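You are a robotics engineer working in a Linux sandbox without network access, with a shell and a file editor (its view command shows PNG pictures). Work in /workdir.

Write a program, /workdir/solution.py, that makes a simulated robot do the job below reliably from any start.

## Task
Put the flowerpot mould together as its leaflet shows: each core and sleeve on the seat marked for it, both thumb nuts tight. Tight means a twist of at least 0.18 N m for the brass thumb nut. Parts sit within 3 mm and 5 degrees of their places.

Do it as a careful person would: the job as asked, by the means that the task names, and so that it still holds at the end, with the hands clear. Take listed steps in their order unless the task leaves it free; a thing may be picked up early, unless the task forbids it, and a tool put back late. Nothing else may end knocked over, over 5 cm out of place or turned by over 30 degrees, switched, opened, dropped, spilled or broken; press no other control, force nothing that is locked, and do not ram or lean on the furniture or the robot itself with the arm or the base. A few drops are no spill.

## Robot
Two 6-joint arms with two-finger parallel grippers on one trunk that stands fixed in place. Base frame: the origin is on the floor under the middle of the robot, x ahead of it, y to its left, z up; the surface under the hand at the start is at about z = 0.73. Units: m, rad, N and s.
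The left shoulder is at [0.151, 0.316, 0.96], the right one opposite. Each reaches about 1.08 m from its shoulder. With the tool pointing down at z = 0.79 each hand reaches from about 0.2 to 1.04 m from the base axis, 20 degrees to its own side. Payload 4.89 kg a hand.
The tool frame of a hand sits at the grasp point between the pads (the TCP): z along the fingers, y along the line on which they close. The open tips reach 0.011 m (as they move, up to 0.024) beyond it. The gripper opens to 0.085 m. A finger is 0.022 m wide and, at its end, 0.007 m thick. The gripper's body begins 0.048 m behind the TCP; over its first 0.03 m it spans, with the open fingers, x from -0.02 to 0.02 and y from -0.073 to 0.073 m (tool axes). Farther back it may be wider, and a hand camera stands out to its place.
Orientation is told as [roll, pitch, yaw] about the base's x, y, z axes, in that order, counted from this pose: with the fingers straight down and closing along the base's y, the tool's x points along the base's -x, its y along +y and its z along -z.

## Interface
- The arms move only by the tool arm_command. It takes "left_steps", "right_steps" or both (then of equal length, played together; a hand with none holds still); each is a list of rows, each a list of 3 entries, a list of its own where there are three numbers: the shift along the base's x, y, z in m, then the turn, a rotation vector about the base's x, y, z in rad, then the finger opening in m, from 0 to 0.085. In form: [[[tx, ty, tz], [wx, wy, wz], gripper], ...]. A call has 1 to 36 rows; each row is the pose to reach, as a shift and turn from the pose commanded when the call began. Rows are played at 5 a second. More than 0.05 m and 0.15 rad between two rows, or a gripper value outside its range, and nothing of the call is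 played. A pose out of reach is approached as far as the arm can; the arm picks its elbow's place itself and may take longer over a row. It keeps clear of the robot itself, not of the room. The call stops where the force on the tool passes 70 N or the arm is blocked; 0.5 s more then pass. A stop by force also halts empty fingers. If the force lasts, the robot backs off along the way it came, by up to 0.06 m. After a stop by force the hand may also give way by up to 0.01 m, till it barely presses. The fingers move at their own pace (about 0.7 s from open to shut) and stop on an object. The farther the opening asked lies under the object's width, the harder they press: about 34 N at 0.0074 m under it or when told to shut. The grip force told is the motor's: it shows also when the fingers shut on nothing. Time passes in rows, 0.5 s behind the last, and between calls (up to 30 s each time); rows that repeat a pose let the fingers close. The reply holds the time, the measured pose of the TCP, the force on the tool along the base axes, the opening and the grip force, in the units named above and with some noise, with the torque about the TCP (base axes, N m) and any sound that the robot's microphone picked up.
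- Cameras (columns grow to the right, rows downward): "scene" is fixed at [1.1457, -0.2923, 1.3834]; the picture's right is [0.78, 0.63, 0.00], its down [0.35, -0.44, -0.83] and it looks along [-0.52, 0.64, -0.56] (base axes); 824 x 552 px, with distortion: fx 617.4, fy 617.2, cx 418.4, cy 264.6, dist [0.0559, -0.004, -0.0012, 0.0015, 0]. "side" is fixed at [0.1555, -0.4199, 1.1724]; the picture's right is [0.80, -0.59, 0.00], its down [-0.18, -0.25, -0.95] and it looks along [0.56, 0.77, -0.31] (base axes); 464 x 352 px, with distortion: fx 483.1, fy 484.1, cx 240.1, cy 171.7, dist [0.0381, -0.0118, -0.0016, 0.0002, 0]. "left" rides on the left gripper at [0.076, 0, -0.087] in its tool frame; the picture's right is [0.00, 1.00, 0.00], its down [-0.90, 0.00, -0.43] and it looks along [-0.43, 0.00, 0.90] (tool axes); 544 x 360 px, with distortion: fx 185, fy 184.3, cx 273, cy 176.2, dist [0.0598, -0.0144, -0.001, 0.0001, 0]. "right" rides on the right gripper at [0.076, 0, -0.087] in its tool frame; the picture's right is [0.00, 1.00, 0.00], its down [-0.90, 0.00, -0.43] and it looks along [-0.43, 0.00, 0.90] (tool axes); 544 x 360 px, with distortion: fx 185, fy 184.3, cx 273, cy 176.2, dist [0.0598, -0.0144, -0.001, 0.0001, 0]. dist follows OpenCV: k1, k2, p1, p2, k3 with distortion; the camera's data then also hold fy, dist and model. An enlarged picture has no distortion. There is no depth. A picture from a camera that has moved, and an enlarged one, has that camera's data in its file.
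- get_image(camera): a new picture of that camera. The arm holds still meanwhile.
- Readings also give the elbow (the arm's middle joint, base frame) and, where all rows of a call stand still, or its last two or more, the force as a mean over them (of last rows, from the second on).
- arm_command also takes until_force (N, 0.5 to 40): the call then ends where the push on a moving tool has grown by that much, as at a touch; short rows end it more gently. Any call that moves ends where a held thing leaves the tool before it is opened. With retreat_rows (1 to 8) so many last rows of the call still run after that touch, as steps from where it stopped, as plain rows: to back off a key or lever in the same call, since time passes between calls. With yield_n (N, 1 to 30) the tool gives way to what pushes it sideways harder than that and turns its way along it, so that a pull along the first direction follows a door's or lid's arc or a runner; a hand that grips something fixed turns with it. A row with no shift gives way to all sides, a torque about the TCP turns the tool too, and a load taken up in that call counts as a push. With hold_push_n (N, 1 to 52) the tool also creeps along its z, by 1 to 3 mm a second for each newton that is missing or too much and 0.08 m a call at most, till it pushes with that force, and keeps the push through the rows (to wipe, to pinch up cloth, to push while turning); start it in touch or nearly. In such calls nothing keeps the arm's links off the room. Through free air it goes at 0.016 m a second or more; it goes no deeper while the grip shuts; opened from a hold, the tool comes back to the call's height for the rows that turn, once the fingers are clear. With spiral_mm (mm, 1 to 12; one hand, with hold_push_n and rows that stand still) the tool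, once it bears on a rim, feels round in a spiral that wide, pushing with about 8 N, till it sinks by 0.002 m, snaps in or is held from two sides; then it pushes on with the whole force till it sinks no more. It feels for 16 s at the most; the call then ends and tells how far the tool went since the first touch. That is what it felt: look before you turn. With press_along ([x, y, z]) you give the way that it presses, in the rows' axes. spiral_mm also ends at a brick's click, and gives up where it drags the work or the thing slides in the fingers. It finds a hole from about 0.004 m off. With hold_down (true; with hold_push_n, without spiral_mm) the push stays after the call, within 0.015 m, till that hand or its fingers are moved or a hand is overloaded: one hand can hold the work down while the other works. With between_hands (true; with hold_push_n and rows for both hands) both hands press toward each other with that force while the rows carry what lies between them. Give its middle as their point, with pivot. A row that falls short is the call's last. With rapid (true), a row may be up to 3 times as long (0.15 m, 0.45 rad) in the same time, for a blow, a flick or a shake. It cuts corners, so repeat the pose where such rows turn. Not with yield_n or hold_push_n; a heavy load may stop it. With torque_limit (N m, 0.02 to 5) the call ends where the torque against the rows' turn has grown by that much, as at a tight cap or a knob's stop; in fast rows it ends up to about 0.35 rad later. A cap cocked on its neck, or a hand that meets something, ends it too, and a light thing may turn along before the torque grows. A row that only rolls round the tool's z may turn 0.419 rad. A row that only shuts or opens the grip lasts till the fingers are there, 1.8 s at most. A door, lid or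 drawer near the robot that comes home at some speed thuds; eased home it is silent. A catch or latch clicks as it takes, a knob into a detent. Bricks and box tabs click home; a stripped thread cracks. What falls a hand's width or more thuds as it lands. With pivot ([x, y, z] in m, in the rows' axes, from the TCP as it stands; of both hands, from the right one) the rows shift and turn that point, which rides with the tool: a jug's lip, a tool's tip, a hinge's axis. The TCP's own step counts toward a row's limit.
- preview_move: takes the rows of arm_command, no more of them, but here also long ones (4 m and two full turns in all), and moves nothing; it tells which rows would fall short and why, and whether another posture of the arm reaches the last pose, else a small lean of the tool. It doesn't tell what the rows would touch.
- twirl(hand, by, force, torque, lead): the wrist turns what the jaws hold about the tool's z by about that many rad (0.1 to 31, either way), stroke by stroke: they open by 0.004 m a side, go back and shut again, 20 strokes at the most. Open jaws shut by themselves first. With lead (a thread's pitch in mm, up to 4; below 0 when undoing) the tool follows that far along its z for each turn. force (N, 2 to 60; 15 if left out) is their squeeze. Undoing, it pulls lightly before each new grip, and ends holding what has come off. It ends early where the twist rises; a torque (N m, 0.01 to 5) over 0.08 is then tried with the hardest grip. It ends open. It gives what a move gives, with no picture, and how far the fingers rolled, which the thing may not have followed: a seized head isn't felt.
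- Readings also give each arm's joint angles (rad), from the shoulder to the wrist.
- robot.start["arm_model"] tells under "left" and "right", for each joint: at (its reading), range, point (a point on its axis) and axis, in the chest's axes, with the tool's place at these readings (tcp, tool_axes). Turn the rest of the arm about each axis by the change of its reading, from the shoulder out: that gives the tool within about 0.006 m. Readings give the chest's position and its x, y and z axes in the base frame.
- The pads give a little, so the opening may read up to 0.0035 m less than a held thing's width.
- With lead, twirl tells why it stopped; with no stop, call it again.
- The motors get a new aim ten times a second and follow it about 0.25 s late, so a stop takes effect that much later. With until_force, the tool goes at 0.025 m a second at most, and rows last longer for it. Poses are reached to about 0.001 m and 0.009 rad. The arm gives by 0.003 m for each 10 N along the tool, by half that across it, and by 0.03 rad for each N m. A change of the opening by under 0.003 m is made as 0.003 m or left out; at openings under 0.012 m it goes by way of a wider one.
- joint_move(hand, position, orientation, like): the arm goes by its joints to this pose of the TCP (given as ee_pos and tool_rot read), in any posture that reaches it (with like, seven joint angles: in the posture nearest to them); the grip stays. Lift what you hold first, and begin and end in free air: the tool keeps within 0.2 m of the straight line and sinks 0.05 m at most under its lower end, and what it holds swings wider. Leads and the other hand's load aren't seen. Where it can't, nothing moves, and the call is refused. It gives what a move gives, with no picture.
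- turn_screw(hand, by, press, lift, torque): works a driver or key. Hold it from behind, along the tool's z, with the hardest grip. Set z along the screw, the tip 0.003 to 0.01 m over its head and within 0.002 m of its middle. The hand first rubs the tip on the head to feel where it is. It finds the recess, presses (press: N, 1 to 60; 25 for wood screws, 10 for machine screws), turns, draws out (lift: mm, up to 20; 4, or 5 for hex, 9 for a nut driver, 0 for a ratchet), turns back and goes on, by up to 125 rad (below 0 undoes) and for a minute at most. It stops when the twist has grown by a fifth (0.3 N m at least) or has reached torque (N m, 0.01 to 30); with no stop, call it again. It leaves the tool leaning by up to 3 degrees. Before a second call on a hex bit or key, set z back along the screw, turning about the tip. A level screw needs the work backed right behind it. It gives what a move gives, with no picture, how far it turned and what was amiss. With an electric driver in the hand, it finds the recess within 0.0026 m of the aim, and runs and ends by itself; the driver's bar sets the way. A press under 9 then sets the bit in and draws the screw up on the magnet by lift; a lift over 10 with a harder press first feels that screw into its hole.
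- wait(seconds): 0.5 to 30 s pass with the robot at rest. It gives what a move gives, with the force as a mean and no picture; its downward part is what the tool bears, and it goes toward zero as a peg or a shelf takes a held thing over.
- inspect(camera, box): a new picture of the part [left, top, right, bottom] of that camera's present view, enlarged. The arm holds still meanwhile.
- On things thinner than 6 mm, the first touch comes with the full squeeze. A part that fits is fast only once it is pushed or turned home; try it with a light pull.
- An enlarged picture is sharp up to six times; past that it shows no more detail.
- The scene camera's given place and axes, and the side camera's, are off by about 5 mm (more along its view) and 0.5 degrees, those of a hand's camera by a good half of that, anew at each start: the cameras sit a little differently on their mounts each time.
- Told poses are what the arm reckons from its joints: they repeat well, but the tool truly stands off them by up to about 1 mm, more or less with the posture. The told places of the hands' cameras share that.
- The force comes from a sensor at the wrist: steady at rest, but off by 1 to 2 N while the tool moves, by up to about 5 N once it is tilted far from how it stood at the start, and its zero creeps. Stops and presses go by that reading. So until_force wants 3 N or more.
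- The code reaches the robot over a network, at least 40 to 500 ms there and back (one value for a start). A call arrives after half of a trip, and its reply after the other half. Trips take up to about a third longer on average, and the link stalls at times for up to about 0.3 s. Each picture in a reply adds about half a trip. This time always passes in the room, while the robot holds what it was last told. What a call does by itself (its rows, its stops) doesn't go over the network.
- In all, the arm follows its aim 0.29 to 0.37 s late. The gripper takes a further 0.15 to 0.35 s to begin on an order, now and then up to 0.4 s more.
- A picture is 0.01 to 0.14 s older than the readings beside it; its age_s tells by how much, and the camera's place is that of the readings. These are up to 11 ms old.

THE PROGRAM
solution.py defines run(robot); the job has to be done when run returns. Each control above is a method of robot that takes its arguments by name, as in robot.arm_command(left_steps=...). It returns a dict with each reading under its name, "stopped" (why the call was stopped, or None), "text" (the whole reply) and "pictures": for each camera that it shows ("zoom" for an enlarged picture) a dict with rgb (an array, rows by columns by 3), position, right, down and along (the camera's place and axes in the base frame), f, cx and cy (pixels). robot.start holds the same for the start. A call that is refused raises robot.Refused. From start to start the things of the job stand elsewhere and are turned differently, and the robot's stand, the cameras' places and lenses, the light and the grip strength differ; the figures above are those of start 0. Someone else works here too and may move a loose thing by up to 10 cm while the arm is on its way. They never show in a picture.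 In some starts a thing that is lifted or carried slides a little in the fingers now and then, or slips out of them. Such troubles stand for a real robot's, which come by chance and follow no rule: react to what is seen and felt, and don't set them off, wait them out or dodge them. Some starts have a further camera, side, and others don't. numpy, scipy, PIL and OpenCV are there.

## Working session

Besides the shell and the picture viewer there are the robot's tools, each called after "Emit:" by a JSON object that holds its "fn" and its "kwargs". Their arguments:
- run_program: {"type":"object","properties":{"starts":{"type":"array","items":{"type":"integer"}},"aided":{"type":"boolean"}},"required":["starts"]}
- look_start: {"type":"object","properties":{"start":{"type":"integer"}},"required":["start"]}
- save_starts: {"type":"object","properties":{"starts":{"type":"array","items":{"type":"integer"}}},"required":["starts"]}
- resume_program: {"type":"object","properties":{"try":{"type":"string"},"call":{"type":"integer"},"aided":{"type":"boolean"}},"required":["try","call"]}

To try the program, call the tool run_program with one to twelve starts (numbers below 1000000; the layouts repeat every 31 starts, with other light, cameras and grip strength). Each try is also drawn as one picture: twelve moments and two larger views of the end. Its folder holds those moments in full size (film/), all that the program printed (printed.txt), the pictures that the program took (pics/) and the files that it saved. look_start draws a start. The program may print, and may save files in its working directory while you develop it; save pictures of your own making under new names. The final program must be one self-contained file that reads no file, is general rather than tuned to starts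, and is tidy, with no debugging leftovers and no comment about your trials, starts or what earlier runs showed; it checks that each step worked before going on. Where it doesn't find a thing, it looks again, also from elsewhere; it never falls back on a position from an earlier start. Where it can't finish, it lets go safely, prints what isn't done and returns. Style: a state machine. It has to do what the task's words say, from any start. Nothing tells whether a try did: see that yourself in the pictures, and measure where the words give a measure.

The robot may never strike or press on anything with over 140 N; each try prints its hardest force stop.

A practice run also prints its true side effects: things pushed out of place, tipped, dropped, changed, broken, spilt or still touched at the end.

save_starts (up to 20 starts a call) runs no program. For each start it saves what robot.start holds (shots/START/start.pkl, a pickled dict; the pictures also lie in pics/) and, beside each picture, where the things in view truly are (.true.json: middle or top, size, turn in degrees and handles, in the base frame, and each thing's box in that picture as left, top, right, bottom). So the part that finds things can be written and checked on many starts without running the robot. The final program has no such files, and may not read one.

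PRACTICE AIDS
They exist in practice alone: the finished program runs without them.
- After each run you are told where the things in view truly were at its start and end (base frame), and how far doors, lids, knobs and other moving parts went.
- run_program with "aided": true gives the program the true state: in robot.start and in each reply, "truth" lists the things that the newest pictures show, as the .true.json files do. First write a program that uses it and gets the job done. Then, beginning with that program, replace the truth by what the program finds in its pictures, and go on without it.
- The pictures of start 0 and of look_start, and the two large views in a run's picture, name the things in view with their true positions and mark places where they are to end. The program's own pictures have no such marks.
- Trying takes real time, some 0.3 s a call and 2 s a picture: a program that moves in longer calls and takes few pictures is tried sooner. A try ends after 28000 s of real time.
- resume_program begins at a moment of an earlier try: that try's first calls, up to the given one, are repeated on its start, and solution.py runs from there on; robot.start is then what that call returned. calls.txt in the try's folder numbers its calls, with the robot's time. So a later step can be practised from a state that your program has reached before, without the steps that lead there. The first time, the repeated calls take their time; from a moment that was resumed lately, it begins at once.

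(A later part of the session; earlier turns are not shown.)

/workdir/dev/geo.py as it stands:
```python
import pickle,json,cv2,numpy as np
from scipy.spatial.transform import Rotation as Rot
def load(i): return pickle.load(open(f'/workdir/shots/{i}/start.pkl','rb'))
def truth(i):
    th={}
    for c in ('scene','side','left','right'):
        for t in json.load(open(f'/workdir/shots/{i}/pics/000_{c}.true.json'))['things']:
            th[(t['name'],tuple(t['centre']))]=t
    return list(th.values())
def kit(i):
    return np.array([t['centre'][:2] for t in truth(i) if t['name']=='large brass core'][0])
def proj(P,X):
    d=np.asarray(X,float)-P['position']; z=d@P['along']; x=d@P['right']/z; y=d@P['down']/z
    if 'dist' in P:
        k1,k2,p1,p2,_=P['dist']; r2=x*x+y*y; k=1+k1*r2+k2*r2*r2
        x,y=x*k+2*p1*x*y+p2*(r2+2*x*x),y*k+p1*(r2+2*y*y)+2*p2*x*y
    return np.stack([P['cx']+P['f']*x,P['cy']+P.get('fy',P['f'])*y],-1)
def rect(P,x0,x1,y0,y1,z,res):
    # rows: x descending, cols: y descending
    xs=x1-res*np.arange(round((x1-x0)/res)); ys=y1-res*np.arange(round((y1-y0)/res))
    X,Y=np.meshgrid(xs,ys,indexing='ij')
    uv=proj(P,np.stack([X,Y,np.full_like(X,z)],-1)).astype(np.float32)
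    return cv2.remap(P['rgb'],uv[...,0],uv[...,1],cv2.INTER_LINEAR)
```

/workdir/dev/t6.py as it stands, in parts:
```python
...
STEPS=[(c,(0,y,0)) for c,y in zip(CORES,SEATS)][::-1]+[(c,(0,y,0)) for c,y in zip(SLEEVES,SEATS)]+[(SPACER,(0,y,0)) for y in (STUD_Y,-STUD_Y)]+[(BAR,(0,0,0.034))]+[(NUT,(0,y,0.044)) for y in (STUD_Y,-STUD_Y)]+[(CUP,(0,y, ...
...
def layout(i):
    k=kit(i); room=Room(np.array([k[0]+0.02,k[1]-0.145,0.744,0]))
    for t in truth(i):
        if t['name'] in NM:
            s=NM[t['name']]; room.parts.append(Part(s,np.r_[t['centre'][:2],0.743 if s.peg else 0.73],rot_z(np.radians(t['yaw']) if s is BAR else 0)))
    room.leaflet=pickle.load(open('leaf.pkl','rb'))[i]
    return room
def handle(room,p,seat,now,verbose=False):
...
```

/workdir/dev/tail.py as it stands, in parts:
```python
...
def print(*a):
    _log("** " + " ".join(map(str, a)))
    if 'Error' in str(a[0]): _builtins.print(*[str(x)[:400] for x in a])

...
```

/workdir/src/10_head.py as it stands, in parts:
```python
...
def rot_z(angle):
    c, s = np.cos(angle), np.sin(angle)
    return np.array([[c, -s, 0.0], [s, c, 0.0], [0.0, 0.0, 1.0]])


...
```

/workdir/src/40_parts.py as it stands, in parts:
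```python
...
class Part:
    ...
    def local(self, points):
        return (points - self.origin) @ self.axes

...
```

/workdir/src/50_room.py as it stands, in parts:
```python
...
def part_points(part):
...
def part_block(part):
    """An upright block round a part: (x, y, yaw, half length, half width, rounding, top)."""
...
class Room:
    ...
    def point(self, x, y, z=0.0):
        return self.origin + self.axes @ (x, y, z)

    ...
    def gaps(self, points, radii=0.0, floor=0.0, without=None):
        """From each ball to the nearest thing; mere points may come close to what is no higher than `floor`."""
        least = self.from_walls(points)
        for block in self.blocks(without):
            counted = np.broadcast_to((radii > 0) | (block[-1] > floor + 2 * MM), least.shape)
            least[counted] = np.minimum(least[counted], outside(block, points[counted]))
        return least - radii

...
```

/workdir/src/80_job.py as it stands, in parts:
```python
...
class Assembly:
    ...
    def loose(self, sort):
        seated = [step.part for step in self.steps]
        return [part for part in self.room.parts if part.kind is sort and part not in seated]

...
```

```bash
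cd /workdir && cat dev/t6.py | cut -c1-260 | head -60; cat dev/t8.py | cut -c1-260 | head -30; tail -n 8 dev/t8.out | cut -c1-200; grep -c . dev/t8.out; grep -c BAD dev/t8.out
```

```text
from lib import *
from geo import truth,kit
np.set_printoptions(suppress=True,linewidth=150,precision=3)
STEPS=[(c,(0,y,0)) for c,y in zip(CORES,SEATS)][::-1]+[(c,(0,y,0)) for c,y in zip(SLEEVES,SEATS)]+[(SPACER,(0,y,0)) for y in (STUD_Y,-STUD_Y)]+[(BAR,(0,0,0.034))]+[(NUT,(0,y,0.044)) for y in (STUD_Y,-STUD_Y)]+[(CUP,(0,y,0.044)) for y in SEATS]
ENTRY={SPACER:0.0505,BAR:0.0165,NUT:0.0065,**{s:c.height for s,c in zip(SLEEVES,CORES)}}
def layout(i):
    k=kit(i); room=Room(np.array([k[0]+0.02,k[1]-0.145,0.744,0]))
    for t in truth(i):
        if t['name'] in NM:
            s=NM[t['name']]; room.parts.append(Part(s,np.r_[t['centre'][:2],0.743 if s.peg else 0.73],rot_z(np.radians(t['yaw']) if s is BAR else 0)))
    room.leaflet=pickle.load(open('leaf.pkl','rb'))[i]
    return room
def handle(room,p,seat,now,verbose=False):
    "returns list of notes, ok, last pose"
    s=p.kind; out=[]; seat=Part(s,seat,rot_z(np.pi/2))
    for n in range(9):
        look=plan_look(room,p.middle,0.22,now)
        if look is None: return out+['NOLOOK'],False,now
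        if plan_route(room,now,look,hand_shape(WIDE_OPEN),0.03,False) is None: return out+['NOROUTE look'],False,now
        t0=time.time(); g=plan_grasp(room,p,seat,look) or plan_grasp(room,p,seat,look,True); dt=time.time()-t0
        if g is None:
            t0=time.time(); nd=plan_nudge(room,p); dt=time.time()-t0
            if nd is None: return out+[f'NONE t{dt:.0f}'],False,now
            if plan_route(room,look,raised(nd[0],0.06),hand_shape(0.0),0.03,False) is None: return out+['NOROUTE nudge'],False,now
            d=unit(nd[1]-nd[0])[:3]; p.origin=p.origin+d*((nd[1][:3]+finger_reach(0.0)*tool_axes(nd[1])[:,2]-p.middle)@d+s.radius+0.009); p.origin[2]+=room.place(room.support(p.middle))[-1]-lowest(p); part_block.cache_clear()
            out.append(f"NUDGE {((nd[1]-nd[0])[:2]*1000).round().astype(int)} l{nd[0][4]:.1f} t{dt:.0f}"); continue
        gap=room.clearance(g.pose[None],hand_shape(g.opening),max(lowest(p),room.place(room.support(p.middle))[-1]),p)[0]
        if plan_route(room,look,raised(g.pose,0.06),hand_shape(g.opening),0.03,False) is None: return out+['NOROUTE hover'],False,now
        room.parts.remove(p)
        sp,c=plan_setting(room,g.grip,seat,g.pose) if g.rest is None else plan_parking(room,g.grip,g.rest,g.pose)
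        if sp is None: return out+['NOPARK'],False,now
        r=plan_route(room,g.pose,raised(sp,ENTRY.get(s,0.009)*(g.rest is None)+HEADROOM),loaded_shape(g.grip,g.grip.width),0.018,True)
        if r is None: return out+['NOROUTE carry'],False,now
        hmax=max(lowest(in_base(g.grip,q)) for q in r)-room.table
        if verbose or abs(g.pose[4])>0.35 or gap<0.006 or g.rest is not None or c>1 or dt>2:
            out.append(f"{'r%.1f '%g.pose[3] if abs(g.pose[3])>0.01 else ''}l{g.pose[4]:.2f}>{sp[4]:.2f} g{gap*1000:.0f} c{c:.1f} {'' if g.rest is None else 'R%.1f '%g.rest}{'E ' if abs(g.grip.axes[1,2])>.5 else ''}n{len(r)} h{hmax*1000:.0f} t{dt:.0f}")
        now=raised(sp,0.06); p=squared(in_base(g.grip,sp))
        if g.rest and abs(g.rest-np.pi)>0.1:
            p=centred(s,p.middle,attitude(s.lying_tilt,p.yaw)); p.origin[2]+=room.table-lowest(p); p=squared(p)
        room.parts.append(p)
        if g.rest is None: return out,True,now
    return out+['LOOP'],False,now
if __name__=='__main__':
  for i in (map(int,sys.argv[1:]) if sys.argv[1:] else range(31)):
    room=layout(i); loose=list(room.parts); now=np.array([0.6,0.3,0.9,0,0,0]); res=[]; t0=time.time()
    for s,seat in STEPS:
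        p=next(p for p in loose if p.kind is s); loose.remove(p)
        out,ok,now=handle(room,p,room.point(*seat),now,len(sys.argv)==2)
        if out: res.append(s.name[:8]+' '+' , '.join(out))
    print(i,round(time.time()-t0),'; '.join(res),flush=True)
from t7 import *
n=0
for i,it in enumerate(D):
    if sys.argv[1:] and str(i) not in sys.argv[1:]: continue
    sort=KINDS[it['kind']]; t=it['truth']; c=np.array(t['centre'])
    if sort is BAR: continue
    pic,tile=it['views'][0]; v=View(pic,it['mount']); t0=time.time()
    F=spot(v,sort,np.r_[tile[:2],0.746],0.07,free_of(it))
    good=[p for p in F if np.linalg.norm(cast(v,p.middle,c[2])-c)<0.009]; bad=[p for p in F if p not in good]
    f=lambda p:f'{p.support:.2f}/{colour_share(v,p):.1f}'
    print(f"{i} {it['kind'][:7]} {t['tilt']}",f(best_of(good)) if good else 'MISS','x',' '.join(f(p) for p in sorted(bad,key=lambda p:-p.support)[:2]),end=' | ' if n%3<2 else '\n'); n+=1
print(time.time()-t0)
66 thumb n 137 0.76/1.0 x 0.65/0.0 0.59/0.0 | 67 thumb n 180 0.72/1.0 x 0.61/0.0 0.54/0.5 | 68 yellow  0 0.96/1.0 x 0.61/0.0 0.55/0.0
69 blue sl 90 0.88/1.0 x  | 70 large c 0 0.78/1.0 x 0.36/0.0 | 71 medium  106 0.85/1.0 x 0.59/0.8 0.48/0.0
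72 small c 0 0.95/1.0 x 0.51/0.0 0.49/0.1 | 73 pouring 90 0.89/1.0 x 0.47/0.7 0.45/1.0 | 74 pouring 90 0.94/1.0 x 0.52/0.7 0.49/1.0
75 spacer 90 0.90/1.0 x 0.71/1.0 0.60/1.0 | 76 spacer 90 0.58/1.0 x 0.62/0.9 0.36/1.0 | 77 thumb n 0 0.96/1.0 x 0.76/0.0 0.68/0.0
78 yellow  90 0.96/1.0 x 0.48/0.0 0.45/0.0 | 79 red sle 0 1.00/1.0 x 0.75/0.0 0.58/0.0 | 80 blue sl 0 0.92/1.0 x 
82 large c 0 0.86/1.0 x 0.62/0.6 0.50/0.8 | 83 small c 99 0.85/1.0 x 0.51/0.0 0.47/0.0 | 84 pouring 90 1.00/1.0 x 0.66/0.1 0.62/0.2
85 pouring 90 0.89/1.0 x 0.47/0.0 0.26/0.0 | 86 spacer 0 1.00/1.0 x 0.53/1.0 0.45/1.0 | 87 spacer 0 1.00/1.0 x 0.70/0.6 0.67/1.0
88 blue sl 90 0.91/1.0 x 0.34/0.0 0.33/0.0 | 1.2147328853607178
29
0
```

```bash
cd /workdir/dev && head -c 600 lib.py; cat > v2.py <<'E'
# planner only: a standing part is shifted by 4-10 cm to a free spot; can it still be dealt with?
from t6 import *
seed, count = map(int, sys.argv[1:3]); rng = np.random.default_rng(seed); total = near = 0
for n in range(count):
    i = rng.integers(31); room = layout(i); loose = list(room.parts); k = rng.choice([3, 4, 5, 6, 7, 9, 10])
    for s, seat in STEPS[:k]:
        p = next(p for p in loose if p.kind is s); loose.remove(p); p.origin = room.point(*seat); p.axes = rot_z(np.pi / 2)
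    part_block.cache_clear(); s, seat = STEPS[k]; c = [p for p in loose if p.kind is s]; p = c[rng.integers(len(c))]; room.parts.remove(p)
    for _ in range(200):
        q = Part(s, p.origin + rng.uniform(0.04, 0.1) * rot_z(rng.uniform(0, 6.283))[:, 0])
        if room.gaps(np.vstack([part_points(q), q.middle]), floor=room.table).min() > 0.008: break
    else: continue
    total += 1; x, y, _ = room.local(q.origin)
    if y < 0.15 and x < 0.19 and y > -0.22 and x > -0.2: continue
    near += 1; room.parts.append(q); part_block.cache_clear()
    out, ok, _ = handle(room, q, room.point(*seat), np.array([0.6, 0.3, 0.9, 0, 0, 0]), True)
    print('ok ' if ok else 'BAD', 'L', i, s.name[:8], round(x * 1000), round(y * 1000), 'plate', room.origin[:2], 'leaf', np.round(room.leaflet, 3), '|', ' , '.join(o.split(' n')[0] for o in out), flush=True)
print('total', total, 'near an edge', near)
E
(timeout 540 python3 v2.py 1 300 > v2a.out 2>&1 & timeout 540 python3 v2.py 2 300 > v2b.out 2>&1; wait); cat v2a.out v2b.out | grep -c '^ok'; cat v2a.out v2b.out | grep -v '^ok' | cut -c1-170
```

```text
import glob,pickle,time,sys,os
exec(''.join(open(f).read() for f in sorted(glob.glob('/workdir/src/[1-7]*.py'))))
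np.set_printoptions(suppress=True,linewidth=200,precision=1)
KINDS={k.name:k for k in CORES+SLEEVES+(SPACER,NUT,CUP,BAR)}
NM={'small brass core':CORES[0],'medium brass core':CORES[1],'large brass core':CORES[2],'yellow mould sleeve':SLEEVES[0],'red mould sleeve':SLEEVES[1],'blue mould sleeve':SLEEVES[2],'white pouring cup':CUP,'black clamp bar':BAR,'steel spacer':SPACER,'brass thumb nut':NUT}
def rec(d): return pickle.load(open(f'/workdir/runs/{d}/rec.pkl','rb'))
def shots(d): retu268
total 300 near an edge 126
BAD L 10 thumb nu 240 201 plate [0.648 0.305] leaf [ 0.246 -0.09   0.17 ] | NONE t4
total 300 near an edge 143
```

```bash
cd /workdir && md5sum solution.py runs/038_*/solution.py runs/042_*/solution.py | cut -c1-32 | sort | uniq -c; grep -n -E "open\(|pickle|truth|debug" solution.py; for k in "left the tool" "shifted in the fingers" "not where it was" "not done"; do echo "$k: $(grep -l "$k" runs/038_*/printed.txt runs/042_*/printed.txt | wc -l) tries, $(cat runs/038_*/printed.txt runs/042_*/printed.txt | grep -c "$k") times"; done
```

```text
     25 78390bcd245df491b5e0ef7c79fb7c7f
left the tool: 4 tries, 6 times
shifted in the fingers: 4 tries, 6 times
not where it was: 5 tries, 5 times
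not done: 1 tries, 4 times
```

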